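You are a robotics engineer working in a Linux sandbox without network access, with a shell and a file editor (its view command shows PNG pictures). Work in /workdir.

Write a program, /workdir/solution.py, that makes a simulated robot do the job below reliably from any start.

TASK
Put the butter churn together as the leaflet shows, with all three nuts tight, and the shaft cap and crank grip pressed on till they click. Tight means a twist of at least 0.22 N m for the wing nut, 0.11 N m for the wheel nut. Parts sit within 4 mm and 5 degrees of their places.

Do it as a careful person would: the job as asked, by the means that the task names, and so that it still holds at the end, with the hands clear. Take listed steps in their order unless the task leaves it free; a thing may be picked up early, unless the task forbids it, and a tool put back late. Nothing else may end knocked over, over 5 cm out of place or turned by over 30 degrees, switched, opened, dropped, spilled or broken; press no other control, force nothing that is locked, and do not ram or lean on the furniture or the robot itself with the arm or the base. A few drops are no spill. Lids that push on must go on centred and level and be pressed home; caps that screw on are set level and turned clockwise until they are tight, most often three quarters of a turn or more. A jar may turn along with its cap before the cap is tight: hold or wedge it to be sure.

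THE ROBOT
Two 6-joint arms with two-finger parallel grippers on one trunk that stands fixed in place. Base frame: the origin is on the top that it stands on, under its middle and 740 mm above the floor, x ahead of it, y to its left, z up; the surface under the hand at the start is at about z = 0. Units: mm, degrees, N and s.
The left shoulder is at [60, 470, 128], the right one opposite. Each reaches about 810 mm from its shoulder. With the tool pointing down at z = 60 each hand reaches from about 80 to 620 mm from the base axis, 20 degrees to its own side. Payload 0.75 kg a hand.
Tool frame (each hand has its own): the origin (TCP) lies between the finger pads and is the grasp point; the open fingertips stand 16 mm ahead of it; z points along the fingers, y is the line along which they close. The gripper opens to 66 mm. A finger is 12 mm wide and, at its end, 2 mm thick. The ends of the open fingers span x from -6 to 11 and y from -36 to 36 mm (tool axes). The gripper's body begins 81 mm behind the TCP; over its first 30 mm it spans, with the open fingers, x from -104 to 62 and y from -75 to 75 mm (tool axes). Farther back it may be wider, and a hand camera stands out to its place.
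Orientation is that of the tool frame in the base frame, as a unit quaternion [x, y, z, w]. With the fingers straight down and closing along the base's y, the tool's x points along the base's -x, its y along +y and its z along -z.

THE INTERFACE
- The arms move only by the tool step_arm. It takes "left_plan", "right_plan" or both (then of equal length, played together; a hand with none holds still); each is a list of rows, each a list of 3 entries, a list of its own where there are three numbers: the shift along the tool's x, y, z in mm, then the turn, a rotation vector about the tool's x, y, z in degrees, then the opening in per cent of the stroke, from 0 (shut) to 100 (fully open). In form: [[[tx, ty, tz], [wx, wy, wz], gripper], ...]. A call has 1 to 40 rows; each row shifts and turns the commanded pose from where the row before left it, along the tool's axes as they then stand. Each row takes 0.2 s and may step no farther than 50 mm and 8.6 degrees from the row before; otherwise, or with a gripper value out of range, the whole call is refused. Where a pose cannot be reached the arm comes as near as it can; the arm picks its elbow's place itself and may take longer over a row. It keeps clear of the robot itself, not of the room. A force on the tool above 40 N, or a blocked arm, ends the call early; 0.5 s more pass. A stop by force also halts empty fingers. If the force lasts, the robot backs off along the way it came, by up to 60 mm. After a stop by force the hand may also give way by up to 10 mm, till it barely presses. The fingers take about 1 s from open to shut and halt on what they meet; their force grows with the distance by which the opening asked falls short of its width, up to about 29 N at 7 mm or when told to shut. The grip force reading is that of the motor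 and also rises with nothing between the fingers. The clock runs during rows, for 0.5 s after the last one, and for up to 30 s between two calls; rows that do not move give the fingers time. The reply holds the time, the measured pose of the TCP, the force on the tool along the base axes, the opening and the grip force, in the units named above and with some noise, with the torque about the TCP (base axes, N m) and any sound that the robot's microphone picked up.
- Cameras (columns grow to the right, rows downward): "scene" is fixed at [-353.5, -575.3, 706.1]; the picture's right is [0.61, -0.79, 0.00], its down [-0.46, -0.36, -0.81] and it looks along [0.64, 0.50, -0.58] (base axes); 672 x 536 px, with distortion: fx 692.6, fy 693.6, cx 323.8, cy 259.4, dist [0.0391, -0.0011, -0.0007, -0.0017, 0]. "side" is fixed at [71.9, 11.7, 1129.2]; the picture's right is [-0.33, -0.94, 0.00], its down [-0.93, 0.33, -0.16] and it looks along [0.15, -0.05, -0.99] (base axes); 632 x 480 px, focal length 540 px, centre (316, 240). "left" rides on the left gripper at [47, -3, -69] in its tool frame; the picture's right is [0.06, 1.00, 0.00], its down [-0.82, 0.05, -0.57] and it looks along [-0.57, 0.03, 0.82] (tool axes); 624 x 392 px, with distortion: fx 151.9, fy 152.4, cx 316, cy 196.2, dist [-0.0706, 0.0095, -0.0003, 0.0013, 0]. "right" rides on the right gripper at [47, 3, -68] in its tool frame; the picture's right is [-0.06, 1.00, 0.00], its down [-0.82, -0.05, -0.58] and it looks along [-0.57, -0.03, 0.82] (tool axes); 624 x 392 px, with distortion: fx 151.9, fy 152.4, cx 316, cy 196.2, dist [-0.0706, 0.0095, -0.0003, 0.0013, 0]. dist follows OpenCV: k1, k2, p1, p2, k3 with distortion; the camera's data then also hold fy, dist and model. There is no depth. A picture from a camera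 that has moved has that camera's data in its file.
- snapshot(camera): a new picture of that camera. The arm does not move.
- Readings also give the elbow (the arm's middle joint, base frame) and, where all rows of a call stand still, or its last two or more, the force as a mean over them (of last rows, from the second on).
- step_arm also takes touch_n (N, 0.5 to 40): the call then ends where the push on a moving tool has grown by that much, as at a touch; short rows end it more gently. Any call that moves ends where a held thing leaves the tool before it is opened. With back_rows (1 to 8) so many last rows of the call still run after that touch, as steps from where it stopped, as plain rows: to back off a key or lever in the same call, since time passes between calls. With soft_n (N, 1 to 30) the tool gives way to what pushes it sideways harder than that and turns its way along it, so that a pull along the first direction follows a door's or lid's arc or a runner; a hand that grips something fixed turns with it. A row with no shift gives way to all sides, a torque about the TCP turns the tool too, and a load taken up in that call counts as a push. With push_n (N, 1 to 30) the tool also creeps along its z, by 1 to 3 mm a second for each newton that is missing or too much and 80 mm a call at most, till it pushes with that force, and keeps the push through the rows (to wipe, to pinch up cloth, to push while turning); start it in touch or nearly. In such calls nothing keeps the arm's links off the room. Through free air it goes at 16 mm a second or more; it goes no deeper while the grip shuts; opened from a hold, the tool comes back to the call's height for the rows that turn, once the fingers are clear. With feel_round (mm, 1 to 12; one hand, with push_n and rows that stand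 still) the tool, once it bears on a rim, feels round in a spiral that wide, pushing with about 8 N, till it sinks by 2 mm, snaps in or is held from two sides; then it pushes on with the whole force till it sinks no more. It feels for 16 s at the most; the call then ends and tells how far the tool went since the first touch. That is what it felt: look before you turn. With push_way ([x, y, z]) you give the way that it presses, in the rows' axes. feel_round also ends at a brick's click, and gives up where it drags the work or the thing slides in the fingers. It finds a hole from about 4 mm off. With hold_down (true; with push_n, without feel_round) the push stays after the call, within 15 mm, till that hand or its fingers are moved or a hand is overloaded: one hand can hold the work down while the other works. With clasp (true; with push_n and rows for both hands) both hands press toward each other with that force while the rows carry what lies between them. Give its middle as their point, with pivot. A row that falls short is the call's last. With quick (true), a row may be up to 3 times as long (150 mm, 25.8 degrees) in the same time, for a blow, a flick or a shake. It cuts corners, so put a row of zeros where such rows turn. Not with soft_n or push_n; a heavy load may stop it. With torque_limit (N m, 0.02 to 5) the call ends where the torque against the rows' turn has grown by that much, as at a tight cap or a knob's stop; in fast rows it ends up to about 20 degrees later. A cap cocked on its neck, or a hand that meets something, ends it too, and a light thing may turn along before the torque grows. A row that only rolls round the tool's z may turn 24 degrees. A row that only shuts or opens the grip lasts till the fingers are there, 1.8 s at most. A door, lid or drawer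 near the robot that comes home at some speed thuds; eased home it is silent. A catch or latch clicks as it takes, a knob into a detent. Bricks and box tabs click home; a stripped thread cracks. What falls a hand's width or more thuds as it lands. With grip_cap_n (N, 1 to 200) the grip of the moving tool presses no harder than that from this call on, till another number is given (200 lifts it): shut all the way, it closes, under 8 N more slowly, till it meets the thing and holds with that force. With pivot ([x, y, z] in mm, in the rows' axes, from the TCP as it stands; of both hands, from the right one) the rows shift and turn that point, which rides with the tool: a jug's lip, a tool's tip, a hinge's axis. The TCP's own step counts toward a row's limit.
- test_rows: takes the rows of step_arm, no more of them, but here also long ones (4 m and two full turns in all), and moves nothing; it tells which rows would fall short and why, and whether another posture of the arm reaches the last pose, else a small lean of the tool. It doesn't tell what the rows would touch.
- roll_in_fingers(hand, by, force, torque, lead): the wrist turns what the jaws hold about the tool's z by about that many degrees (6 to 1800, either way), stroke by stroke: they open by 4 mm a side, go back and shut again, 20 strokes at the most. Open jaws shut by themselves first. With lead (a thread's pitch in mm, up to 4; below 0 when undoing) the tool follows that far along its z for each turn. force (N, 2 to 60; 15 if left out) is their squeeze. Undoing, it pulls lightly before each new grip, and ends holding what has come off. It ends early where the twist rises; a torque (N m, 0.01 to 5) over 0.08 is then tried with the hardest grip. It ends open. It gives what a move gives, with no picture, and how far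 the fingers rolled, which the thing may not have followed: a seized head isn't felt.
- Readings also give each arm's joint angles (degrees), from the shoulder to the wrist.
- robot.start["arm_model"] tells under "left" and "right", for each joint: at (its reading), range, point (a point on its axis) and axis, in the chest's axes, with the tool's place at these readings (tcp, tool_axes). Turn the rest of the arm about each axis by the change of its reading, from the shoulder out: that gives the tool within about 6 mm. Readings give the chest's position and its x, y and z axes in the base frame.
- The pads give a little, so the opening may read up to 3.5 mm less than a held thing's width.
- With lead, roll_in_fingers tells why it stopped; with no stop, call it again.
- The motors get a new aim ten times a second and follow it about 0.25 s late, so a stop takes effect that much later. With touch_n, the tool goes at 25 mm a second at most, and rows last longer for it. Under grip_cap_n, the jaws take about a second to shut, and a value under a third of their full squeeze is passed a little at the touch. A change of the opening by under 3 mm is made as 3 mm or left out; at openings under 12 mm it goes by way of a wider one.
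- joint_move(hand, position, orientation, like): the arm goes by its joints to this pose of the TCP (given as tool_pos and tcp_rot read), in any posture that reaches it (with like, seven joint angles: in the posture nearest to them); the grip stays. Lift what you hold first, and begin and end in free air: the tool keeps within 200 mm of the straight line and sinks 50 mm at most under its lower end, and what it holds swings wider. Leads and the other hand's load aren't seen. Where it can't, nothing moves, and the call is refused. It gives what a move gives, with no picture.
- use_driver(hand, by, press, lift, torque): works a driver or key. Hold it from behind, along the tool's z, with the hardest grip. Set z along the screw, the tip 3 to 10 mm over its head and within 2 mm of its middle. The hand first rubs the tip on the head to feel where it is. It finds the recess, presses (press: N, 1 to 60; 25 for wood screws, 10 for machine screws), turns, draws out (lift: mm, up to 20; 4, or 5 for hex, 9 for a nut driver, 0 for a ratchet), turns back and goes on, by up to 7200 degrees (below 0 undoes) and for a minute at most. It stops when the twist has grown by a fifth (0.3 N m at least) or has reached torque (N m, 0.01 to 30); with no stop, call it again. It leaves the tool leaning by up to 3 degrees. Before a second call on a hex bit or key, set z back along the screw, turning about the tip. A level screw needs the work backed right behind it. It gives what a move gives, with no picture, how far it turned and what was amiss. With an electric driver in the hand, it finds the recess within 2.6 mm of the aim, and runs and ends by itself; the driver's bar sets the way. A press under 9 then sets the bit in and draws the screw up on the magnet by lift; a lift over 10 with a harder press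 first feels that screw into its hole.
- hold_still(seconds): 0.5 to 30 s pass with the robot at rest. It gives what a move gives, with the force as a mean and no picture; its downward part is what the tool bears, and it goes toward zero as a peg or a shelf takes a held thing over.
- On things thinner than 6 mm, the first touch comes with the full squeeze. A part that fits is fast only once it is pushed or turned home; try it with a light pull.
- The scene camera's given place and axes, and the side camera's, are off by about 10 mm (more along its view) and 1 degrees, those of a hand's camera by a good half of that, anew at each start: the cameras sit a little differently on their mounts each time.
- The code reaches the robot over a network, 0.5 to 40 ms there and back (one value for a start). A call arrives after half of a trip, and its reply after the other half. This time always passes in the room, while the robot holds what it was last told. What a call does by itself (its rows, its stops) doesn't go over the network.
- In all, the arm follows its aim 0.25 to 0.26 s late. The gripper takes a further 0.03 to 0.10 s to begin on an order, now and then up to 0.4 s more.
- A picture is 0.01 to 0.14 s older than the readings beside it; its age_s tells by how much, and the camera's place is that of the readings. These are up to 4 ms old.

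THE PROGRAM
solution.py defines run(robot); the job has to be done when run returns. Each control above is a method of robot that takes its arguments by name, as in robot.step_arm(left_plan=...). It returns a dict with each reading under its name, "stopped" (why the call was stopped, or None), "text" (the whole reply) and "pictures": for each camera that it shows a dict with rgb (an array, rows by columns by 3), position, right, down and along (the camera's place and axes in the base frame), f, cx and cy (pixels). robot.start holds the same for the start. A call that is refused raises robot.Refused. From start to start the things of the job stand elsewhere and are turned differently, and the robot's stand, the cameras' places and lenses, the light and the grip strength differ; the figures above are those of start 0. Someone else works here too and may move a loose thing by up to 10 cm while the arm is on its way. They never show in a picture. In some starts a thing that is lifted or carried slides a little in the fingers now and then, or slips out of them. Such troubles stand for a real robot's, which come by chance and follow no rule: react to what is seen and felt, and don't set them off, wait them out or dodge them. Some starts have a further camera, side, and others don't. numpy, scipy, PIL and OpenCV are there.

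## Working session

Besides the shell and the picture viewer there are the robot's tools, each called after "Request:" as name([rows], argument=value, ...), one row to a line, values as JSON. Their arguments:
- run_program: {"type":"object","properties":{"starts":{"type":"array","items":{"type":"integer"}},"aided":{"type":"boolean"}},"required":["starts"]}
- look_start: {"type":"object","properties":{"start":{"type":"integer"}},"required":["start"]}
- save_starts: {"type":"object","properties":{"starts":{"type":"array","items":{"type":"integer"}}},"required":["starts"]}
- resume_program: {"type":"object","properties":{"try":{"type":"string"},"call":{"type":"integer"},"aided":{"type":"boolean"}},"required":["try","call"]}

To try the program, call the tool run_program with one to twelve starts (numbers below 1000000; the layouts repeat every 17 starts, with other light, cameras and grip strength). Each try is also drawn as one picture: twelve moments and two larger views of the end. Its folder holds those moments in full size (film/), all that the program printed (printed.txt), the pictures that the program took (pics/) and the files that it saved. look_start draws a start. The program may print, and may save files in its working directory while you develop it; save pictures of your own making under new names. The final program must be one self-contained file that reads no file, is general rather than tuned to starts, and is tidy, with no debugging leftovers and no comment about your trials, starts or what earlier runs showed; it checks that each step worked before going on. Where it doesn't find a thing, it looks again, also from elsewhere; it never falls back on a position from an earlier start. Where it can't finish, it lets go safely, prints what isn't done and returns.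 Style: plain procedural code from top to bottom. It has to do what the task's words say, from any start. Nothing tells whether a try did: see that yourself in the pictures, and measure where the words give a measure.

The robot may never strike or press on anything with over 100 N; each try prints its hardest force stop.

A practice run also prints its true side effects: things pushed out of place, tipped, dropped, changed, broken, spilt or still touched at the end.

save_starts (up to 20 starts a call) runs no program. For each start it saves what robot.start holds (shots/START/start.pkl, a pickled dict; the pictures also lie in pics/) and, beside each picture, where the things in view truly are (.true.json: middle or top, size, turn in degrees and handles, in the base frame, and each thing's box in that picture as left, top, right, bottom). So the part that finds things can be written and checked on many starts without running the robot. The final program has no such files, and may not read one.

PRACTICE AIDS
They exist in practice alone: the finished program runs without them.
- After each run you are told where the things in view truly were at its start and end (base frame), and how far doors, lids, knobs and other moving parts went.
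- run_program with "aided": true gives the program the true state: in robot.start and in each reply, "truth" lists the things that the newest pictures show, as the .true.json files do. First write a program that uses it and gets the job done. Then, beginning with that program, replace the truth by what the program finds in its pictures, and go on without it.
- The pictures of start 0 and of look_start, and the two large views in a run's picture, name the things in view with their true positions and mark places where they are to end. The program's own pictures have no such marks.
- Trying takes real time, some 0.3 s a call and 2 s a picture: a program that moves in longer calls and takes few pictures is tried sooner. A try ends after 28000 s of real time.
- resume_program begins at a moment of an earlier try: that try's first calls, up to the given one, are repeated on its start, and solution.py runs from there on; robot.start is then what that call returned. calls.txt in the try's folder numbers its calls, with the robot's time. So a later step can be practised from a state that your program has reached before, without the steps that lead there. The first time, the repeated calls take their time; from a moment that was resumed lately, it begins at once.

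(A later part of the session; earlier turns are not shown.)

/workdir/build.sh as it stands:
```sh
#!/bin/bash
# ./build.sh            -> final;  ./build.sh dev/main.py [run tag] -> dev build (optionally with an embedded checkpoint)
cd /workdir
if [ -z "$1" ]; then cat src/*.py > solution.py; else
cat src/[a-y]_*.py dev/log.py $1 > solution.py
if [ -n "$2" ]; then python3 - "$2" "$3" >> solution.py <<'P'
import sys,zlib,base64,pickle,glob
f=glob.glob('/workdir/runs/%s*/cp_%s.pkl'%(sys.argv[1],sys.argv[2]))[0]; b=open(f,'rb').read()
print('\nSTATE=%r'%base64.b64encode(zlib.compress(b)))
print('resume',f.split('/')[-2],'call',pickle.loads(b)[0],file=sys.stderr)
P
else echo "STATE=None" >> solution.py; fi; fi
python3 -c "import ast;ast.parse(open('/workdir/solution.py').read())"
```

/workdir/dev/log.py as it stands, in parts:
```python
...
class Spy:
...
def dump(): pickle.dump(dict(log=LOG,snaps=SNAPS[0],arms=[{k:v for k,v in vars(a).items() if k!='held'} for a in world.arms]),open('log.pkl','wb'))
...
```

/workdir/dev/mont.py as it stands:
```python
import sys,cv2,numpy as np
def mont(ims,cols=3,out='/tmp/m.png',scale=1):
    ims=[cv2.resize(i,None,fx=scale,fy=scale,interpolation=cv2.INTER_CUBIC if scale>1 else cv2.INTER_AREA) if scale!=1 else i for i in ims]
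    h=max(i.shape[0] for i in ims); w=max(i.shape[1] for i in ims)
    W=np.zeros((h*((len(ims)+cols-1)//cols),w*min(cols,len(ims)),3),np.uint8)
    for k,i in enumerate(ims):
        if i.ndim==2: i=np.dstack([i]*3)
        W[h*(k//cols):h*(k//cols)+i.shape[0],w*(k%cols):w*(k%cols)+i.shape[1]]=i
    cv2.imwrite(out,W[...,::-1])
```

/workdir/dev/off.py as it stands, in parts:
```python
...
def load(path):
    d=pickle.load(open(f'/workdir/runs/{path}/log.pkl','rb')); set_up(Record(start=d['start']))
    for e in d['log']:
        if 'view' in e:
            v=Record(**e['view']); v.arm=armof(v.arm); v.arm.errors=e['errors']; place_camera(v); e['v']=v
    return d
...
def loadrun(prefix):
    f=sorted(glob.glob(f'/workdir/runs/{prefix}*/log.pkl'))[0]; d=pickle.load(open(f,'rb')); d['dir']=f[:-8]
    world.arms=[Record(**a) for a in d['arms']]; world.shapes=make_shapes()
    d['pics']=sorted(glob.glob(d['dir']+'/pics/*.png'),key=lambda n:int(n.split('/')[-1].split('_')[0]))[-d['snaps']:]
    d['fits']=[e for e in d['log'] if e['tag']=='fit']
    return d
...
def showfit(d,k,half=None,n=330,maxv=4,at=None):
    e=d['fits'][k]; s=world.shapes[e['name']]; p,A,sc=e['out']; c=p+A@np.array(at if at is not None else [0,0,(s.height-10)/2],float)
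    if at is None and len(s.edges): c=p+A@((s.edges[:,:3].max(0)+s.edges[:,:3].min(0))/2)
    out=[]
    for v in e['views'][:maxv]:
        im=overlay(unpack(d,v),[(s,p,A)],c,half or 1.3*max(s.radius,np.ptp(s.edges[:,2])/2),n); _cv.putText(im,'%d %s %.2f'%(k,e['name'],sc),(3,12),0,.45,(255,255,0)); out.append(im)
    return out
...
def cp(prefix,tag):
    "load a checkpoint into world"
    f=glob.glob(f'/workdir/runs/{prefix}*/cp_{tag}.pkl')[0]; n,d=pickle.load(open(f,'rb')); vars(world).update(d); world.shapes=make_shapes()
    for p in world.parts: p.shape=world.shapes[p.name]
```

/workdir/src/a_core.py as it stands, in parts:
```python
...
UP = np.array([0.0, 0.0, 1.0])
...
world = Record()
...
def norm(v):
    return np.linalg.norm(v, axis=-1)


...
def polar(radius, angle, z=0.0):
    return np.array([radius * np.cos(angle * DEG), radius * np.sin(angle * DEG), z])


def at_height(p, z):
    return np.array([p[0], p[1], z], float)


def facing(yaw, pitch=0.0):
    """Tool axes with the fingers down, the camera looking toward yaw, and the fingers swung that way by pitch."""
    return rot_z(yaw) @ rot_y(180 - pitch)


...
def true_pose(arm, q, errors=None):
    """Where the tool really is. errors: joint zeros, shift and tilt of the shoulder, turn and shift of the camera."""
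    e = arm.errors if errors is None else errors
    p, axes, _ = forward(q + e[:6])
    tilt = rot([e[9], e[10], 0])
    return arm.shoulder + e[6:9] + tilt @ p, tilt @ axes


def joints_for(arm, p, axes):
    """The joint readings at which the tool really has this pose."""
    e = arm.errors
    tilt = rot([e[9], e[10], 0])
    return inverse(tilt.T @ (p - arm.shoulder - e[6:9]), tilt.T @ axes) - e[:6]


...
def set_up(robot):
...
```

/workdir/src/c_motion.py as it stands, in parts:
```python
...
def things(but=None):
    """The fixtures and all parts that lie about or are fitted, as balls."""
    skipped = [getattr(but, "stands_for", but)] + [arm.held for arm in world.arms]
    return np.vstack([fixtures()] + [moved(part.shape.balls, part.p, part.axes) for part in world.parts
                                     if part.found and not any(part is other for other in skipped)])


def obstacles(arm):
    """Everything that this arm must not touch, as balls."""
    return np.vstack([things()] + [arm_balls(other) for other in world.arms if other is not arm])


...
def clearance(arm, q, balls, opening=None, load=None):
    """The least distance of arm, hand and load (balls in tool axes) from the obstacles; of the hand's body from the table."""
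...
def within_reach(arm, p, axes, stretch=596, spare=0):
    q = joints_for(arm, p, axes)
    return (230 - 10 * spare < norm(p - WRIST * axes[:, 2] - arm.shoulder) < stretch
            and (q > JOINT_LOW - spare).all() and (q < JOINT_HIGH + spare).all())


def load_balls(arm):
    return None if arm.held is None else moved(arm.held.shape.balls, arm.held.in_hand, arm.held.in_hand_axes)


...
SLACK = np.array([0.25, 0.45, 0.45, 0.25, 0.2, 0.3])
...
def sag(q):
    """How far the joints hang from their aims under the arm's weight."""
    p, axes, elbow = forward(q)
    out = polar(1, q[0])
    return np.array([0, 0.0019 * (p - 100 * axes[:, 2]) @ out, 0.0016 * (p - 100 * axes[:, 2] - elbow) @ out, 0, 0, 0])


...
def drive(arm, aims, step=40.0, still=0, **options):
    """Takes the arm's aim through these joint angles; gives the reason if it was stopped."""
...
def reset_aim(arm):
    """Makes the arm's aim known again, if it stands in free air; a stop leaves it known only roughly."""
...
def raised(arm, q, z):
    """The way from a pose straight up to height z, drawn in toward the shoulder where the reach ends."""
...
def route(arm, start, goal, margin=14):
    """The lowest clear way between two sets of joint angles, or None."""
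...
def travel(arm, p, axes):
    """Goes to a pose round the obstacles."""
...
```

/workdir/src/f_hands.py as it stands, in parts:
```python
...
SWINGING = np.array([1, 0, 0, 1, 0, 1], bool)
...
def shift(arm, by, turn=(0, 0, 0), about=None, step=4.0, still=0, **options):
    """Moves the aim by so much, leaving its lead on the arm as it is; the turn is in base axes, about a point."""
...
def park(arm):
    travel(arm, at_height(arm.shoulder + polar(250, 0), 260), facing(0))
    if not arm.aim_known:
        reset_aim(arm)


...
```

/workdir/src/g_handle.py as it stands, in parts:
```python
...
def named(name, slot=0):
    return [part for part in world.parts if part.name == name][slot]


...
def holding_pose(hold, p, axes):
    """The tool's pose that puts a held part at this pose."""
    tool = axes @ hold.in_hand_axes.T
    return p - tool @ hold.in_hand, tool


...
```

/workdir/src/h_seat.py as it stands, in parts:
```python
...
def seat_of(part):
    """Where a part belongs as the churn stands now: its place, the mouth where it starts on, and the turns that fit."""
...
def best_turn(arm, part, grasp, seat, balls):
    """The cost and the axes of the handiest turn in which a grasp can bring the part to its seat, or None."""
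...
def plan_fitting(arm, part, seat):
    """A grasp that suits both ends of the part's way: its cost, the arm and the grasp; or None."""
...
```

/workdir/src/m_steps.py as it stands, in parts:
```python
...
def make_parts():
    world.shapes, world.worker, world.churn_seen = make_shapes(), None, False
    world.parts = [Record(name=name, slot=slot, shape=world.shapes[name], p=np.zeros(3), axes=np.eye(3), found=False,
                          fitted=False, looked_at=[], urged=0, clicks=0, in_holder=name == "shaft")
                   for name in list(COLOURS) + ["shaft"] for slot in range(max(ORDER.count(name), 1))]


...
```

```bash
cd /workdir; cp -r src old/src_040; cat > dev/m41.py <<'E'
def run(robot):
    set_up(Spy(robot)); make_parts(); world.leaflet_balls=np.array([[2000.,0,0,1]])
    L,R=world.arms; out=[]
    for a in world.arms: reset_aim(a)
    park(R)
    arm=L
    for r,z,yaw,pitch in ((330,190,20,0),(380,200,-40,0),(420,200,60,0),(470,195,0,0),(520,190,-60,0),(400,40,30,0),(540,40,0,0),(330,45,0,-25)):
        p=at_height(arm.shoulder+polar(r,-62),z+(120 if z<100 else 0)*0+ (0 if z>100 else 130)); axes=facing(-62+yaw,pitch)
        if not within_reach(arm,p,axes,599): continue
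        for var in (0,1,2):
            travel(arm,p+[10,15,25],axes)
            goal=joints_for(arm,p,axes)
            nat=joints_for(arm,p+(10,16,16)[var]*UP,axes)-goal
            retreat=np.where(SWINGING,0,nat); swing=np.where(SWINGING,0.9,0)
            if var: retreat=np.where(SWINGING,0,np.sign(nat)*np.maximum(abs(nat),2*SLACK+(0,0.5,1.0)[var])); swing=np.where(SWINGING,(0,1.0,1.5)[var],0)
            lead=-sag(goal)-SLACK*np.sign(retreat+swing); rec=[]
            for k in range(6):
                aim=goal+lead
                if var==0: drive(arm,[aim+retreat+swing,aim+retreat+swing,aim+retreat,aim+retreat/2,aim],6)
                else: drive(arm,[aim+retreat+swing,aim+retreat+swing,aim+(nat+retreat)/2*~SWINGING,aim+nat/2*~SWINGING,aim],6)
                rec.append((aim.copy(),arm.q.copy(),arm.p-p))
                lead=lead+0.8*(goal-arm.q)
            p0=arm.p.copy(); des=[]
            for k in range(6):
                shift(arm,-5*UP); des.append((arm.aim.copy(),arm.q.copy(),arm.p-p0+5*(k+1)*UP))
            out.append(dict(r=r,z=z,var=var,goal=goal,nat=nat,rec=rec,des=des))
    pickle.dump(out,open('o.pkl','wb'))
E
./build.sh dev/m41.py
```

```text
(no output)
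```

Request:
run_program(starts=[35,43,40], aided=true)

```text
start 35: the program ran to its end; ended at 595 s after 315 calls; force stops 0; side effects: none; picture: runs/041_start35/film.png
truly, at the start (base frame, mm): churn base middle [322.0, 83.0, 74.0], turned -91.0 degrees; churn jar middle [165.0, 25.0, 56.0], turned 11.0 degrees; churn shaft middle [400.0, 230.0, 83.0], turned -90.0 degrees; churn paddle middle [415.0, 350.0, 15.0], turned -83.0 degrees; churn paddle middle [120.0, 182.0, 15.0], turned 112.0 degrees; seal ring middle [329.0, 479.0, 7.0], turned -18.0 degrees; churn lid middle [215.0, -184.0, 28.0], turned -121.0 degrees; small pinion middle [454.0, 59.0, 8.0], turned 6.0 degrees; spacer bush middle [322.0, -406.0, 6.0], turned -164.0 degrees; crank wheel middle [392.0, -261.0, 14.0], turned -150.0 degrees; cork stopper middle [319.0, 228.0, 13.0], turned 67.0 degrees; wing nut middle [408.0, -129.0, 8.0], turned 61.0 degrees; wing nut middle [503.0, -363.0, 8.0], turned -71.0 degrees; shaft cap middle [437.0, 121.0, 8.0], turned 0.0 degrees; wheel nut middle [490.0, -255.0, 11.0], turned 15.0 degrees; crank grip middle [419.0, -55.0, 10.0], turned 168.0 degrees
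truly, at the end (base frame, mm): churn base middle [322.0, 83.0, 74.0], turned -91.0 degrees; churn jar middle [165.0, 25.0, 56.0], turned 11.0 degrees; churn shaft middle [400.0, 230.0, 83.0], turned -90.0 degrees; churn paddle middle [415.0, 350.0, 15.0], turned -83.0 degrees; churn paddle middle [120.0, 182.0, 15.0], turned 112.0 degrees; seal ring middle [329.0, 479.0, 7.0], turned -18.0 degrees; churn lid middle [215.0, -184.0, 28.0], turned -121.0 degrees; small pinion middle [454.0, 59.0, 8.0], turned 6.0 degrees; spacer bush middle [322.0, -406.0, 6.0], turned -164.0 degrees; crank wheel middle [392.0, -261.0, 14.0], turned -150.0 degrees; cork stopper middle [319.0, 228.0, 13.0], turned 67.0 degrees; wing nut middle [408.0, -129.0, 8.0], turned 61.0 degrees; wing nut middle [503.0, -363.0, 8.0], turned -71.0 degrees; shaft cap middle [437.0, 121.0, 8.0], turned 0.0 degrees; wheel nut middle [490.0, -255.0, 11.0], turned 15.0 degrees; crank grip middle [419.0, -55.0, 10.0], turned 168.0 degrees

start 43: the program ran to its end; ended at 587 s after 315 calls; force stops 0; side effects: none; picture: runs/041_start43/film.png
truly, at the start (base frame, mm): churn base middle [330.0, 13.0, 74.0], turned -93.0 degrees; churn jar middle [329.0, 239.0, 56.0], turned -6.0 degrees; churn shaft middle [450.0, 180.0, 83.0], turned -90.0 degrees; churn paddle middle [545.0, 288.0, 15.0], turned -66.0 degrees; churn paddle middle [499.0, 448.0, 15.0], turned 19.0 degrees; seal ring middle [338.0, 422.0, 7.0], turned 133.0 degrees; churn lid middle [302.0, -211.0, 28.0], turned -90.0 degrees; small pinion middle [418.0, -346.0, 8.0], turned 45.0 degrees; spacer bush middle [430.0, -228.0, 6.0], turned 157.0 degrees; crank wheel middle [609.0, -457.0, 14.0],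 turned 40.0 degrees; cork stopper middle [221.0, 174.0, 13.0], turned 16.0 degrees; wing nut middle [448.0, -28.0, 8.0], turned 122.0 degrees; wing nut middle [511.0, -425.0, 8.0], turned 8.0 degrees; shaft cap middle [200.0, 292.0, 8.0], turned -69.0 degrees; wheel nut middle [593.0, -309.0, 11.0], turned -77.0 degrees; crank grip middle [130.0, -68.0, 10.0], turned 177.0 degrees
truly, at the end (base frame, mm): churn base middle [330.0, 13.0, 74.0], turned -93.0 degrees; churn jar middle [329.0, 239.0, 56.0], turned -6.0 degrees; churn shaft middle [450.0, 180.0, 83.0], turned -90.0 degrees; churn paddle middle [545.0, 288.0, 15.0], turned -66.0 degrees; churn paddle middle [499.0, 448.0, 15.0], turned 19.0 degrees; seal ring middle [338.0, 422.0, 7.0], turned 133.0 degrees; churn lid middle [302.0, -211.0, 28.0], turned -90.0 degrees; small pinion middle [418.0, -346.0, 8.0], turned 45.0 degrees; spacer bush middle [430.0, -228.0, 6.0], turned 157.0 degrees; crank wheel middle [609.0, -457.0, 14.0], turned 40.0 degrees; cork stopper middle [221.0, 174.0, 13.0], turned 16.0 degrees; wing nut middle [448.0, -28.0, 8.0], turned 122.0 degrees; wing nut middle [511.0, -425.0, 8.0], turned 8.0 degrees; shaft cap middle [200.0, 292.0, 8.0], turned -69.0 degrees; wheel nut middle [593.0, -309.0, 11.0], turned -77.0 degrees; crank grip middle [130.0, -68.0, 10.0], turned 177.0 degrees

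start 40: the program ran to its end; ended at 593 s after 315 calls; force stops 0; side effects: none; picture: runs/041_start40/film.png
truly, at the start (base frame, mm): churn base middle [280.0, 46.0, 74.0], turned -102.0 degrees; churn jar middle [217.0, 312.0, 56.0], turned -160.0 degrees; churn shaft middle [400.0, 230.0, 83.0], turned -90.0 degrees; churn paddle middle [524.0, 362.0, 15.0], turned 2.0 degrees; churn paddle middle [378.0, 546.0, 15.0], turned -142.0 degrees; seal ring middle [231.0, 497.0, 7.0], turned -160.0 degrees; churn lid middle [304.0, -165.0, 28.0], turned -90.0 degrees; small pinion middle [157.0, -138.0, 8.0], turned -92.0 degrees; spacer bush middle [421.0, -328.0, 6.0], turned -63.0 degrees; crank wheel middle [94.0, -300.0, 14.0], turned 32.0 degrees; cork stopper middle [143.0, 186.0, 13.0], turned 117.0 degrees; wing nut middle [97.0, 69.0, 8.0], turned -164.0 degrees; wing nut middle [340.0, -335.0, 8.0], turned 39.0 degrees; shaft cap middle [444.0, 123.0, 8.0], turned 149.0 degrees; wheel nut middle [547.0, -219.0, 11.0], turned 82.0 degrees; crank grip middle [425.0, -1.0, 10.0], turned -159.0 degrees
truly, at the end (base frame, mm): churn base middle [289.0, 45.0, 74.0], turned -107.0 degrees; churn jar middle [217.0, 312.0, 56.0], turned -160.0 degrees; churn shaft middle [400.0, 230.0, 83.0], turned -90.0 degrees; churn paddle middle [524.0, 362.0, 15.0], turned 2.0 degrees; churn paddle middle [378.0, 546.0, 15.0], turned -142.0 degrees; seal ring middle [231.0, 497.0, 7.0], turned -160.0 degrees; churn lid middle [304.0, -165.0, 28.0], turned -90.0 degrees; small pinion middle [157.0, -138.0, 8.0], turned -92.0 degrees; spacer bush middle [421.0, -328.0, 6.0], turned -63.0 degrees; crank wheel middle [94.0, -300.0,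 14.0], turned 32.0 degrees; cork stopper middle [143.0, 186.0, 13.0], turned 117.0 degrees; wing nut middle [97.0, 69.0, 8.0], turned -164.0 degrees; wing nut middle [340.0, -335.0, 8.0], turned 39.0 degrees; shaft cap middle [444.0, 123.0, 8.0], turned 149.0 degrees; wheel nut middle [547.0, -219.0, 11.0], turned 82.0 degrees; crank grip middle [425.0, -1.0, 10.0], turned -159.0 degrees
```

```bash
cd /workdir; python3 - <<'E'
import pickle,numpy as np
np.set_printoptions(precision=1,suppress=True,linewidth=220)
for s in (35,43):
    o=pickle.load(open(f'runs/041_start{s}/o.pkl','rb'))
    print('##',s)
    for e in o:
        if e['var']==0: print('r',e['r'],'z',e['z'],'nat',np.round(e['nat'],2), 'goal',e['goal'])
        m=np.array([r[2] for r in e['rec']]); d=np.array([r[2] for r in e['des']])
        print('  v',e['var'],'lat',np.linalg.norm(m[:,:2],axis=1),'z',m[:,2],'| des lat',np.linalg.norm(d[:,:2],axis=1),'z',d[:,2])
E
```

```text
## 35
r 330 z 190 nat [ 0.  -0.2 -1.7 -0.   1.9 -0. ] goal [-62.   -5.   13.2   0.   81.9 -20. ]
  v 0 lat [1.3 1.8 1.1 1.2 0.4 0.4] z [-0.5  0.1 -0.1 -1.4  0.2 -1.2] | des lat [0.1 0.4 0.2 0.3 0.6 0.1] z [1.5 1.8 2.3 1.8 1.8 1.6]
  v 1 lat [1.3 0.5 1.6 1.  1.1 0.3] z [-1.3  1.   0.8 -0.6  0.2  0. ] | des lat [1.1 0.7 0.8 0.9 1.  0.9] z [ 0.8  0.5 -0.9 -0.3  0.6 -0.2]
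  v 2 lat [2.5 1.  0.2 0.8 0.1 1.5] z [ 0.2 -1.1 -0.5  1.  -1.1 -0.6] | des lat [0.7 0.5 1.2 1.  0.7 0.3] z [1.4 0.7 0.9 0.4 1.1 0.7]
r 380 z 200 nat [ 0.  -0.1 -1.8  0.   1.9  0. ] goal [-62.    4.1   0.4  -0.   85.5  40. ]
  v 0 lat [2.  1.2 0.9 0.4 1.1 0.5] z [-0.4 -2.4 -0.9 -2.5  0.6 -1.6] | des lat [0.6 1.  1.4 0.7 1.4 0.9] z [-0.5  0.2  1.2  2.8  2.8  4.4]
  v 1 lat [2.4 0.9 2.2 0.7 0.3 0.3] z [-1.   0.4  0.8 -0.1 -0.8  0.5] | des lat [0.4 0.4 0.3 0.4 0.9 0.3] z [ 0.1  0.4  0.6  0.7  0.5 -0.2]
  v 2 lat [2.9 0.5 1.5 0.8 0.6 0.3] z [ 1.   0.9 -0.5 -0.2 -1.3  1.1] | des lat [1.2 0.6 0.4 0.3 1.2 0.4] z [-1.6  0.2  0.1  0.6  0.2 -0.4]
r 420 z 200 nat [ 0.  -0.  -1.9 -0.   1.9  0. ] goal [-62.   11.9 -10.1   0.   88.2 -60. ]
  v 0 lat [1.9 2.  0.6 1.7 1.1 0.5] z [-0.4  0.2 -4.5 -2.2  0.3  1.1] | des lat [0.5 0.6 0.7 0.8 0.9 0.8] z [-1.4 -0.4 -0.   0.2  0.8  3.5]
  v 1 lat [2.8 0.7 0.4 0.8 0.2 0.2] z [ 0.8  0.  -0.6 -0.9  1.5 -2.4] | des lat [0.1 0.4 0.1 0.4 0.1 0.3] z [0.6 1.8 0.  0.4 0.9 0.1]
  v 2 lat [2.5 1.  1.3 0.6 0.2 0.6] z [-0.4  0.7 -1.4  1.5 -2.3  0.4] | des lat [0.5 0.4 0.7 0.1 0.1 0.4] z [-0.5  0.2  0.8  1.   1.2  0.2]
r 470 z 195 nat [ 0.   0.1 -2.1  0.   2.   0. ] goal [-62.   22.6 -25.    0.   92.4  -0. ]
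  v 0 lat [1.  1.3 0.6 1.2 0.6 1.1] z [ 4.4  0.6 -0.9  0.  -2.   2.3] | des lat [0.5 0.2 0.8 0.2 0.2 0.4] z [ 2.3 -1.1 -1.4 -0.8  0.1 -0.2]
  v 1 lat [2.9 0.7 0.3 0.5 0.7 1.6] z [-3.9 -0.9  0.2 -0.2 -0.9  0.2] | des lat [0.4 0.4 0.9 0.9 0.9 0.9] z [ 2.1 -0.2  0.8  0.7  1.2  3.3]
  v 2 lat [4.3 0.5 0.2 0.9 1.5 0.8] z [-5.3 -0.7  0.2  0.   0.8 -0.6] | des lat [1.  0.9 0.4 1.6 1.7 1.6] z [ 0.2  0.2  1.8 -0.2  0.3  1.8]
r 520 z 190 nat [ 0.   0.8 -3.3 -0.   2.5  0. ] goal [-62.   36.1 -46.6  -0.  100.4  60. ]
  v 0 lat [2.4 0.7 0.4 0.2 1.  1.2] z [ 3.3 -2.5 -1.   1.  -2.3 -3.1] | des lat [0.5 0.4 0.3 1.  0.2 0.4] z [-1.8 -1.1 -0.6 -0.8  0.5  1.8]
  v 1 lat [3.4 0.6 0.2 0.4 0.8 0.8] z [-5.6 -2.1 -0.5  0.6 -0.2  0.8] | des lat [0.7 1.2 1.2 1.7 0.4 0.4] z [-0.7 -0.8 -0.9 -1.1  1.9  1.4]
  v 2 lat [3.7 0.1 0.2 1.5 1.1 0.3] z [-6.  -1.5 -1.   5.6 -2.8 -1.2] | des lat [0.4 0.6 0.3 0.5 0.5 0.7] z [-0.1  0.   0.   1.   1.7 -0. ]
r 400 z 40 nat [ 0.  -0.3 -1.6 -0.   1.8  0. ] goal [-62.    8.6   0.3   0.   81.1 -30. ]
  v 0 lat [2.2 1.2 0.8 0.6 1.1 0.8] z [-0.   0.2 -2.9 -3.  -2.5 -0.2] | des lat [0.4 0.3 0.4 1.2 0.3 0.7] z [0.7 3.1 3.4 4.1 5.6 6.3]
  v 1 lat [2.9 1.5 1.2 0.7 0.5 1.2] z [-0.5 -0.3 -0.1 -0.1  0.3  0.2] | des lat [0.6 0.6 0.7 0.8 0.4 0.6] z [ 0.1  0.1 -0.1 -0.5  0.   1. ]
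  v 2 lat [3.2 0.4 1.2 1.7 0.6 0.6] z [-0.6  2.  -0.7 -0.3 -1.4  1.2] | des lat [0.1 0.4 1.2 0.4 0.3 0.2] z [ 0.2 -0.1  0.6  0.2  0.2  0.4]
r 540 z 40 nat [ 0.   1.1 -4.   0.   2.9  0. ] goal [-62.   42.3 -53.9   0.  101.5  -0. ]
  v 0 lat [3.7 1.8 0.4 1.3 1.3 0.2] z [ 0.2 -0.4 -5.4 -1.3  7.2 -0. ] | des lat [0.4 0.6 0.4 1.2 1.2 1.2] z [-3.1 -5.5 -7.3 -6.1 -6.6 -5.8]
  v 1 lat [3.7 0.9 1.6 1.5 1.4 0.1] z [-6.  -0.2 -1.6  0.6 -1.4  0.7] | des lat [0.8 1.2 1.2 1.6 0.7 1.5] z [ 0.2  0.   0.3 -0.   1.4 -0. ]
  v 2 lat [3.1 2.6 0.7 1.  0.8 1.2] z [-5.6 -2.  -0.4 -0.4  0.7 -0.1] | des lat [0.3 0.1 0.8 0.5 0.5 0.4] z [-0.2 -0.7  0.3  0.7  1.5  0.8]
r 330 z 45 nat [ 0.  -0.3 -1.5 -0.   1.8 -0. ] goal [-62.   11.7  -1.4  -0.  104.7   0. ]
  v 0 lat [2.9 1.  0.9 1.4 0.9 2.1] z [-0.7 -4.   1.6 -1.4 -1.3  0.9] | des lat [0.1 0.5 1.  1.7 0.4 0.4] z [1.  1.  0.9 1.1 1.8 2. ]
  v 1 lat [4.2 0.6 1.1 0.8 0.3 1. ] z [-2.2  0.1 -0.1 -0.3  0.7 -0. ] | des lat [0.9 0.6 0.9 1.2 0.3 0.4] z [-0.9 -0.1 -1.2 -0.8 -1.4 -0.6]
  v 2 lat [2.7 2.2 1.1 0.9 2.  1.1] z [-2.1  0.4 -0.7  1.  -0.5 -0.8] | des lat [0.6 0.4 0.5 0.4 0.1 0.8] z [ 0.1  1.6  0.7  0.1 -0.2  0.2]
## 43
r 330 z 190 nat [ 0.  -0.2 -1.7 -0.   1.9  0. ] goal [-62.   -5.   13.1   0.   81.9 -20. ]
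  v 0 lat [1.5 0.4 0.3 0.4 1.  0.4] z [-0.4 -0.5  0.2 -1.8 -1.5 -1.5] | des lat [0.7 0.5 1.2 1.  0.7 1.1] z [3.2 3.6 4.3 3.7 4.2 4.2]
  v 1 lat [2.2 1.5 0.3 0.2 0.8 1. ] z [-1.3  0.2 -0.4 -0.1  0.9 -0.5] | des lat [0.6 0.4 0.3 0.3 0.3 0.8] z [ 0.1  0.3  0.5 -0.  -1.  -0.9]
  v 2 lat [1.  0.9 0.8 0.7 0.5 0.3] z [-0.8  0.   0.3 -0.2 -0.2  0.3] | des lat [0.5 0.5 0.7 0.7 0.4 0.9] z [-0.3 -0.6  0.1 -0.4 -0.6 -0.5]
r 380 z 200 nat [ 0.  -0.1 -1.8  0.   1.9  0. ] goal [-62.    4.1   0.3  -0.   85.6  40. ]
  v 0 lat [1.9 1.3 1.1 0.7 0.4 0.3] z [-1.5 -0.2  0.5 -0.6 -1.2 -0.1] | des lat [0.5 0.2 0.3 0.4 0.2 0.4] z [-0.   0.6  1.7  1.8  2.3  1.8]
  v 1 lat [2.  0.5 0.5 0.5 0.2 0.5] z [-1.  -0.5  0.5 -0.4 -0.1 -0. ] | des lat [0.4 0.6 0.9 0.9 1.5 1.3] z [ 0.2 -0.7  0.4 -0.4 -0.7 -1.5]
  v 2 lat [1.4 0.7 0.4 0.7 0.9 1.7] z [-1.8 -0.7  0.9  0.1 -0.4  1.1] | des lat [0.9 1.  1.1 1.  1.  1.4] z [-0.9 -0.4 -0.2 -1.1 -0.6 -1.3]
r 420 z 200 nat [ 0.  -0.  -1.9 -0.   1.9  0. ] goal [-62.   11.9 -10.1   0.   88.2 -60. ]
  v 0 lat [1.7 0.6 0.9 0.3 0.4 0.7] z [-0.6 -0.7 -3.8 -0.2 -1.6 -2.3] | des lat [0.5 0.6 0.5 1.1 0.9 1. ] z [0.1 0.2 1.6 1.8 2.4 3. ]
  v 1 lat [1.  0.7 0.8 0.6 0.7 0.3] z [-0.7 -1.  -0.3 -0.9  1.3  0.1] | des lat [0.1 0.5 0.5 0.1 0.5 0.9] z [ 0.2 -1.   0.2 -0.5 -0.4 -1.4]
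  v 2 lat [0.9 0.3 0.6 0.8 0.4 0.6] z [-1.1 -0.3  0.4 -0.3 -0.7 -0.9] | des lat [0.6 0.2 0.2 0.3 0.4 0.1] z [ 0.7 -0.6 -0.3  0.2  0.3  0.3]
r 470 z 195 nat [ 0.   0.1 -2.1  0.   2.   0. ] goal [-62.   22.6 -25.1   0.   92.5  -0. ]
  v 0 lat [2.2 0.6 0.7 0.5 1.1 0.6] z [ 4.7 -0.4  1.2 -2.4  0.2 -1.2] | des lat [1.  0.7 0.7 0.4 0.7 0.5] z [ 1.6  1.1  0.5 -0.3  0.   0.5]
  v 1 lat [1.  1.3 0.5 1.3 1.2 0.9] z [-5.1 -1.7 -0.2  0.5 -0.5  1.3] | des lat [0.9 0.8 0.4 0.4 0.2 0.3] z [-1.9 -0.8 -0.6  1.3  2.1  2.5]
  v 2 lat [0.7 0.8 0.4 0.2 0.1 1.7] z [-4.8 -2.6 -0.3 -0.2  1.   0.4] | des lat [0.2 0.3 0.2 0.3 0.2 0.2] z [-0.8 -1.1  0.8  1.9  1.2  1.5]
r 520 z 190 nat [ 0.   0.8 -3.3 -0.   2.5  0. ] goal [-62.   36.2 -46.7  -0.  100.5  60. ]
  v 0 lat [1.4 0.7 0.7 0.4 0.7 0.9] z [-2.4  1.7  1.1 -4.   1.6 -1.5] | des lat [0.3 0.6 0.8 0.8 0.7 0.2] z [-2.5 -3.9 -4.3 -4.9 -3.6 -5.2]
  v 1 lat [1.5 1.2 0.4 1.5 0.6 1.4] z [-7.4 -1.8 -0.1  2.4 -1.3 -1.9] | des lat [0.3 0.6 0.6 0.4 1.1 1.4] z [-0.6 -0.9 -0.6  0.4  1.4  0.8]
  v 2 lat [1.6 0.5 0.1 1.8 0.6 0.5] z [-5.5 -3.7 -0.3  2.6 -2.9 -0.2] | des lat [0.2 0.2 0.4 0.7 0.4 0.6] z [ 0.7 -0.   0.5 -0.1 -0.7 -0.1]
r 400 z 40 nat [ 0.  -0.3 -1.6 -0.   1.8  0. ] goal [-62.    8.6   0.2   0.   81.2 -30. ]
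  v 0 lat [1.7 0.1 0.7 0.4 0.7 0.3] z [-2.6 -1.3 -2.4  1.  -0.2 -1.8] | des lat [0.3 0.6 0.3 0.3 0.4 0.7] z [1.2 2.5 4.3 3.7 3.1 3.6]
  v 1 lat [1.3 1.5 0.7 1.  1.  1.1] z [-2.1 -0.6 -0.9 -0.4  0.2  0.4] | des lat [0.3 0.4 0.4 0.8 1.3 1.3] z [ 0.2 -0.3  0.1  0.9  0.4  0.2]
  v 2 lat [2.8 0.9 0.2 0.7 0.4 0.6] z [-1.9 -0.2 -0.6  0.6 -0.1  0.3] | des lat [0.4 0.4 0.5 0.2 0.1 0.7] z [-0.3 -0.2 -1.2 -0.3 -1.4 -0.9]
r 540 z 40 nat [ 0.   1.1 -4.   0.   2.9  0. ] goal [-62.   42.4 -54.    0.  101.6  -0. ]
  v 0 lat [4.2 0.4 1.  1.4 1.3 0.5] z [-2.5 -1.1 -1.6 -0.3 -1.7 -0.8] | des lat [1.1 1.4 1.4 1.2 2.4 2.1] z [-2.7 -2.1 -2.5 -2.6  0.4 -3.2]
  v 1 lat [5.  0.4 0.9 2.2 0.9 1.1] z [-10.2   2.8  -1.2  -2.2  -1.5   0.6] | des lat [0.5 0.7 0.4 0.1 1.1 0.5] z [ 1.   0.  -0.1  1.5 -0.7 -0.2]
  v 2 lat [3.4 2.1 0.3 1.2 0.3 0.9] z [-10.1  -1.6  -0.8  -0.3   0.2   3.3] | des lat [0.4 0.4 0.3 0.5 0.8 0.7] z [-1.9 -3.4 -2.8 -2.7 -2.8 -3.4]
r 330 z 45 nat [ 0.  -0.3 -1.5 -0.   1.8  0. ] goal [-62.   11.7  -1.5  -0.  104.8   0. ]
  v 0 lat [3.9 0.3 0.5 1.  1.4 0.3] z [-2.7 -1.4 -1.  -0.8 -1.5  1. ] | des lat [0.2 0.4 0.2 0.2 0.4 0.5] z [0.1 1.1 1.6 2.1 1.6 1.9]
  v 1 lat [3.8 0.9 0.3 0.4 0.6 0. ] z [-3.4 -1.2  0.3  0.2 -0.2  1. ] | des lat [0.4 1.2 0.3 0.3 0.4 1.4] z [-0.7 -0.7 -1.5 -0.7 -1.2 -1.2]
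  v 2 lat [2.1 1.3 0.6 0.5 0.9 0.5] z [-3.2 -1.5 -0.1  0.4  0.2 -0.1] | des lat [0.4 0.2 0.4 0.5 0.3 1. ] z [-0.1 -0.4 -1.2 -1.9 -0.7 -0.7]
```

```bash
cd /workdir; python3 - <<'E'
exec(open('/workdir/dev/off.py').read())
d=loadrun('040_start35'); ims=[]
for k,e in enumerate(d['fits']):
    if e['name']=='shaft' and e['call'] in (301,349,423) and max(e['spread'][3:])<=10: print(k,e['call'],len(e['views']),e['spread'],e['p0'],'->',e['out'][0],e['out'][1][:,2],'%.2f'%e['out'][2], e['out'][0]+157.5*e['out'][1][:,2])
ks=[k for k,e in enumerate(d['fits']) if e['name']=='shaft' and e['call'] in (301,)]
k=ks[len(ks)//2-1]; print(k)
ims+=showfit(d,k,100,330,3); ims+=showfit(d,k,25,330,1,at=[0,0,145])
ims+=showfit(d,k,25,330,3,at=[0,0,145])[1:]
for k,e in enumerate(d['fits']):
    if e['name']=='paddle' and e['call'] in (320,331,368):
        ims+=showfit(d,k,70,330,1)
ks=[k for k,e in enumerate(d['fits']) if e['name']=='shaft' and e['call'] in (423,)]
ims+=showfit(d,ks[-1],50,330,3,at=[0,0,125])
mont(ims,4)
E
```

```text
133 301 3 [1.5 1.5 0.7 1.  1.  6. ] [316.87 101.12  17.  ] -> [316.4  101.74  17.46] [0.   0.01 1.  ] 0.31 [316.62 103.22 174.95]
134 301 3 [1.5 1.5 0.7 1.  1.  6. ] [316.87 101.12  17.  ] -> [316.45 101.82  17.35] [0.   0.01 1.  ] 0.31 [316.65 103.22 174.84]
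135 301 3 [1.5 1.5 0.7 1.  1.  6. ] [316.87 101.12  17.  ] -> [317.6  102.26  17.06] [-0.    0.01  1.  ] 0.30 [317.47 103.4  174.55]
136 301 3 [1.5 1.5 0.7 1.  1.  6. ] [316.87 101.12  17.  ] -> [317.56 102.01  17.22] [-0.    0.01  1.  ] 0.29 [317.48 103.43 174.71]
137 301 3 [1.5 1.5 0.7 1.  1.  6. ] [316.87 101.12  17.  ] -> [318.34 101.8   16.89] [-0.01  0.01  1.  ] 0.23 [317.32 103.52 174.37]
139 301 3 [2. 2. 2. 4. 4. 6.] [316.87 101.12  22.  ] -> [317.3  102.39  20.92] [0.   0.01 1.  ] 0.30 [317.53 103.34 178.42]
140 301 3 [2. 2. 2. 4. 4. 6.] [316.87 101.12  22.  ] -> [317.21 102.35  20.82] [0.   0.01 1.  ] 0.31 [317.37 103.32 178.31]
141 301 3 [2. 2. 2. 4. 4. 6.] [316.87 101.12  22.  ] -> [317.59 102.43  20.85] [-0.    0.01  1.  ] 0.31 [317.5  103.36 178.35]
142 301 3 [2. 2. 2. 4. 4. 6.] [316.87 101.12  22.  ] -> [317.65 102.29  20.72] [-0.    0.01  1.  ] 0.30 [317.46 103.36 178.22]
143 301 3 [2. 2. 2. 4. 4. 6.] [316.87 101.12  22.  ] -> [317.04 101.4   19.48] [-0.06 -0.    1.  ] 0.25 [308.12 100.74 176.73]
152 349 3 [0.7 0.7 0.  0.7 0.7 6. ] [316.33 101.16  17.  ] -> [316.91 101.03  17.  ] [0.01 0.   1.  ] 0.22 [317.73 101.58 174.5 ]
153 349 3 [0.7 0.7 0.  0.7 0.7 6. ] [316.33 101.16  17.  ] -> [317.1  101.07  17.  ] [0. 0. 1.] 0.25 [317.72 101.69 174.5 ]
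154 349 3 [0.7 0.7 0.  0.7 0.7 6. ] [316.33 101.16  17.  ] -> [317.27 101.02  17.  ] [0. 0. 1.] 0.26 [317.73 101.69 174.5 ]
155 349 3 [0.7 0.7 0.  0.7 0.7 6. ] [316.33 101.16  17.  ] -> [316.98 101.06  17.  ] [0.01 0.   1.  ] 0.25 [317.82 101.72 174.5 ]
156 349 3 [0.7 0.7 0.  0.7 0.7 6. ] [316.33 101.16  17.  ] -> [317.87 100.72  17.  ] [-0.    0.01  1.  ] 0.23 [317.69 101.87 174.5 ]
188 423 3 [0.7, 0.7, 0, 0.7, 0.7, 2] [317.56 101.14  17.  ] -> [317.58 100.56  17.  ] [-0. -0.  1.] 0.37 [317.2  100.19 174.5 ]
138
```

View /tmp/m.png

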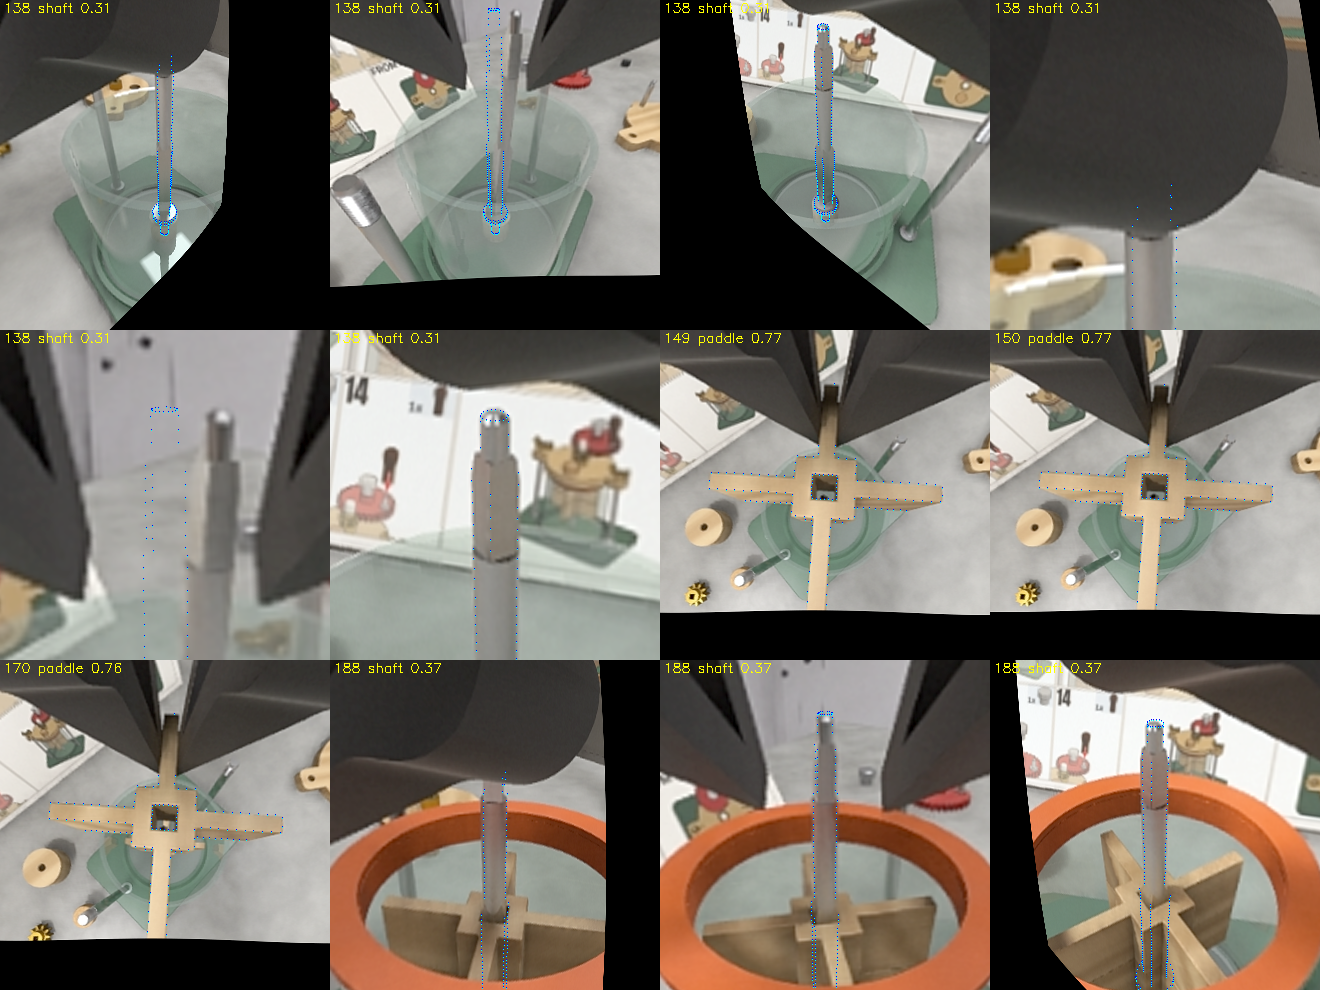

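```bash
cd /workdir; cat > dev/t50.py <<'E'
exec(open('/workdir/dev/off.py').read())
cp('040_start42','s2')
jar=named('jar'); seat=seat_of(jar); print(seat.p, [ (a.name,a.p) for a in world.arms])
for p in world.parts: print(p.name,p.p,end='; ')
plans=[plan_fitting(a,jar,seat) for a in world.arms]; print([p and p[0] for p in plans])
_,arm,g=plans[1]; print(g.p,g.pitch)
L=world.arms[0]; L.q=joints_for(L,at_height(L.shoulder+polar(250,0),260),facing(0)); L.p,L.axes=true_pose(L,L.q)
arm.q=joints_for(arm,g.p+30*UP,g.axes); arm.p,arm.axes=true_pose(arm,arm.q); arm.held=jar; jar.in_hand,jar.in_hand_axes=g.in_hand,g.in_hand_axes; arm.grip=0; jar.grasp=g
t=best_turn(arm,jar,g,seat,things(but=jar)); P,A=holding_pose(jar,seat.mouth+20*UP,t[2]); goal=joints_for(arm,P,A); print(P,goal,arm.q)
balls,load=obstacles(arm),load_balls(arm)
for z in (150,200,250,280,310):
    d=raised(arm,goal,z); print(z,[(np.round(true_pose(arm,q)[0]),round(clearance(arm,q,balls,load=load))) for q in d])
E
python3 dev/t50.py; sed -n '/===== 6/,$p' runs/040_start36/notes.txt | grep "^[0-9]*|" | grep -v guess | cut -c1-170 | sed -n 8,32p
```

```text
[271.56  72.74  10.  ] [('left', array([438.5 , 216.68,  51.12])), ('right', array([ 306.76, -471.95,  262.12]))]
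base [271.56  72.74   0.  ]; lid [  95.45 -260.63    0.  ]; seal [ 78.4  219.29   0.  ]; wheel [ 295.23 -217.3     0.  ]; jar [ 277.6  -360.69    0.  ]; paddle [439.94 320.8    0.  ]; paddle [289.   364.41   0.  ]; holder [397.31 127.63   0.  ]; grip [ 212.05 -115.12    7.5 ]; cork [ 389.56 -202.38    0.  ]; pinion [ 408.61 -404.2     0.  ]; wing nut [438.47 217.94   0.  ]; wing nut [103.01 -60.76   7.8 ]; spacer [ 454.51 -269.4     0.  ]; cap [149.11 -34.2    0.  ]; wheel nut [ 400.92 -520.63    0.  ]; shaft [397.31 127.63   4.  ]; [None, np.float64(2.499025500685298)]
[ 247.82 -319.75   98.  ] 0
[226.07  50.52 133.5 ] [ 72.88  42.57 -47.1   -0.48  93.17 -46.55] [ 39.07 -19.15  39.1   -0.29  68.51  -0.25]
150 [(array([226.,  51., 150.]), 15)]
200 [(array([225.,  46., 167.]), 11), (array([220.,  31., 200.]), 1)]
250 [(array([225.,  48., 163.]), 13), (array([221.,  35., 192.]), 3), (array([216.,  20., 221.]), -2), (array([211.,   3., 250.]), 15)]
280 [(array([225.,  48., 163.]), 13), (array([221.,  35., 192.]), 3), (array([216.,  20., 221.]), -2), (array([211.,   3., 251.]), 16), (array([205., -16., 280.]), 44)]
310 [(array([225.,  48., 163.]), 13), (array([221.,  35., 192.]), 3), (array([216.,  20., 222.]), -2), (array([211.,   3., 251.]), 16), (array([205., -17., 281.]), 45), (array([198., -39., 310.]), 74)]
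350|128 travelled left [-0.47 -0.22 -1.28 -0.07  0.5  -0.2 ]
353|129 hold seal [0.02 0.88 0.64] [-0.72 -0.03  0.05] 0.45
353|129   slid? [-1.48 -0.64 -4.35] [  5.26 -15.22   2.03] 0.84 <rel(5,2) z117.0 y95.0 t17>
354|129 TROUBLE the seal cannot be brought to its place
356|130 hold seal [-0.38  0.14  1.34] [-1.5  -0.15 -0.43] 0.83
356|130 put back seal [ 20. 200.   0.]
357|130 travelled left [-0.01  0.12 -0.2  -0.15  0.07 -0.16]
358|131 hold seal [-0.19 -0.15  0.31] [-0.33 -0.02 -0.09] 0.87
360|131 set down [-1.96 -0.69 -0.72] [1.4 0.5 6.6]
364|132 rests [ 17.28 198.89   0.  ] 0.88 <at(13,198) z0.0 y28.0 t0>
364|132 TROUBLE no clear way for the left arm
364|132 TROUBLE no clear way for the left arm
364|132 TROUBLE no clear way for the left arm
364|132 TROUBLE no clear way for the left arm
364|132 TROUBLE no clear way for the left arm
364|132 TROUBLE no clear way for the left arm
364|132 TROUBLE no clear way for the left arm
364|132 TROUBLE no clear way for the left arm
364|132 TROUBLE no clear way for the left arm
364|132 Traceback (most recent call last):
```

```bash
cd /workdir; sed -n '/Traceback/,$p' runs/040_start36/notes.txt | grep "File" | tail -5; cat > dev/t51.py <<'E'
exec(open('/workdir/dev/off.py').read())
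d=loadrun('040_start36'); e=[e for e in d['fits'] if e['call']==364][-1]; q=e['views'][0]['q']
cp('040_start36','s6')
named('seal').p=np.array([17.28,198.89,0])
L,R=world.arms; print(world.worker.name,q); L.q=q; L.p,L.axes=true_pose(L,q); L.grip=27.6
R.q=joints_for(R,at_height(R.shoulder+polar(250,0),260),facing(0)); R.p,R.axes=true_pose(R,R.q)
balls=obstacles(L); goal=joints_for(L,at_height(L.shoulder+polar(250,0),260),facing(0))
print(L.p,clearance(L,q,balls),goal,clearance(L,goal,balls))
for z in (100,150,200,260,330):
    print(z,[(np.round(k),round(clearance(L,k,balls))) for k in raised(L,q,z)[-1:]])
import time; t=time.time()
for _ in range(100): clearance(L,q,balls)
print(len(balls),(time.time()-t)*10,'ms')
E
python3 dev/t51.py
```

```text
  File "solution.py", line 2307, in fit_part
  File "solution.py", line 2219, in look_at_churn
  File "solution.py", line 1003, in make_way
  File "solution.py", line 994, in park
  File "solution.py", line 565, in travel
right [-92.6    6.05  28.67   5.53  72.62   1.15]
[ 63.22 185.83  56.28] 28.12159914265885 [ -0.05 -20.51  14.64  -0.06  97.69   0.29] 80.7459068965351
100 [(array([-93.,   2.,  25.,   5.,  81.,   2.]), 40)]
150 [(array([-93.,  -2.,  19.,   5.,  90.,   3.]), 52)]
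200 [(array([-93.,  -4.,  11.,   5., 100.,   4.]), 64)]
260 [(array([-93.,  -4.,   0.,   6., 111.,   5.]), 79)]
330 [(array([-93.,  -1., -17.,   6., 125.,   7.]), 97)]
1712 0.4425334930419922 ms
```

```bash
cd /workdir; cat >> dev/t51.py <<'E'
print(route(L,q,goal) is not None)
for p in world.parts: print(p.name,p.p,end='; ')
print()
for a in np.linspace(0,1,9):
    k=raised(L,q,260)[-1]*(1-a)+goal*a; print(np.round(true_pose(L,k)[0]),round(clearance(L,k,balls)),end='; ')
print(world.leaflet_balls[:,:3].min(0),world.leaflet_balls[:,:3].max(0))
print([(a.name,a.p,a.q) for a in world.arms])
E
python3 dev/t51.py | tail -5
```

```text
1712 0.4553413391113281 ms
False
base [226.54 -69.99   0.  ]; lid [ 438.19 -441.24    0.  ]; seal [ 17.28 198.89   0.  ]; wheel [ 631.29 -147.74    0.  ]; jar [227.6  -70.52  10.  ]; paddle [227.26 -70.53  47.  ]; paddle [227.62 -70.88  77.  ]; holder [124.87  94.6    0.  ]; grip [ 299.47 -226.07    7.5 ]; cork [ 111.55 -262.89    0.  ]; pinion [  36.49 -257.16    0.  ]; wing nut [  57.69 -180.64    7.79]; wing nut [ 264.37 -281.46    7.79]; spacer [ 394.98 -253.64    0.  ]; cap [ 284.18 -336.76    0.  ]; wheel nut [ 367.54 -132.45    0.  ]; shaft [228.02 -70.51  17.  ]; 
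[ 63. 186. 260.] 79; [118. 196. 261.] 127; [168. 217. 261.] 81; [213. 247. 261.] 36; [250. 284. 261.] -5; [279. 326. 261.] -13; [299. 373. 261.] 1; [309. 421. 261.] 49; [310. 470. 260.] 81; [189.07 -74.29 -10.  ] [580.34 323.45 275.  ]
[('left', array([ 63.22, 185.83,  56.28]), array([-92.6 ,   6.05,  28.67,   5.53,  72.62,   1.15])), ('right', array([ 309.9, -470.1,  260. ]), array([  1.95, -20.3 ,  14.31,  -2.38,  95.44,   2.09]))]
```

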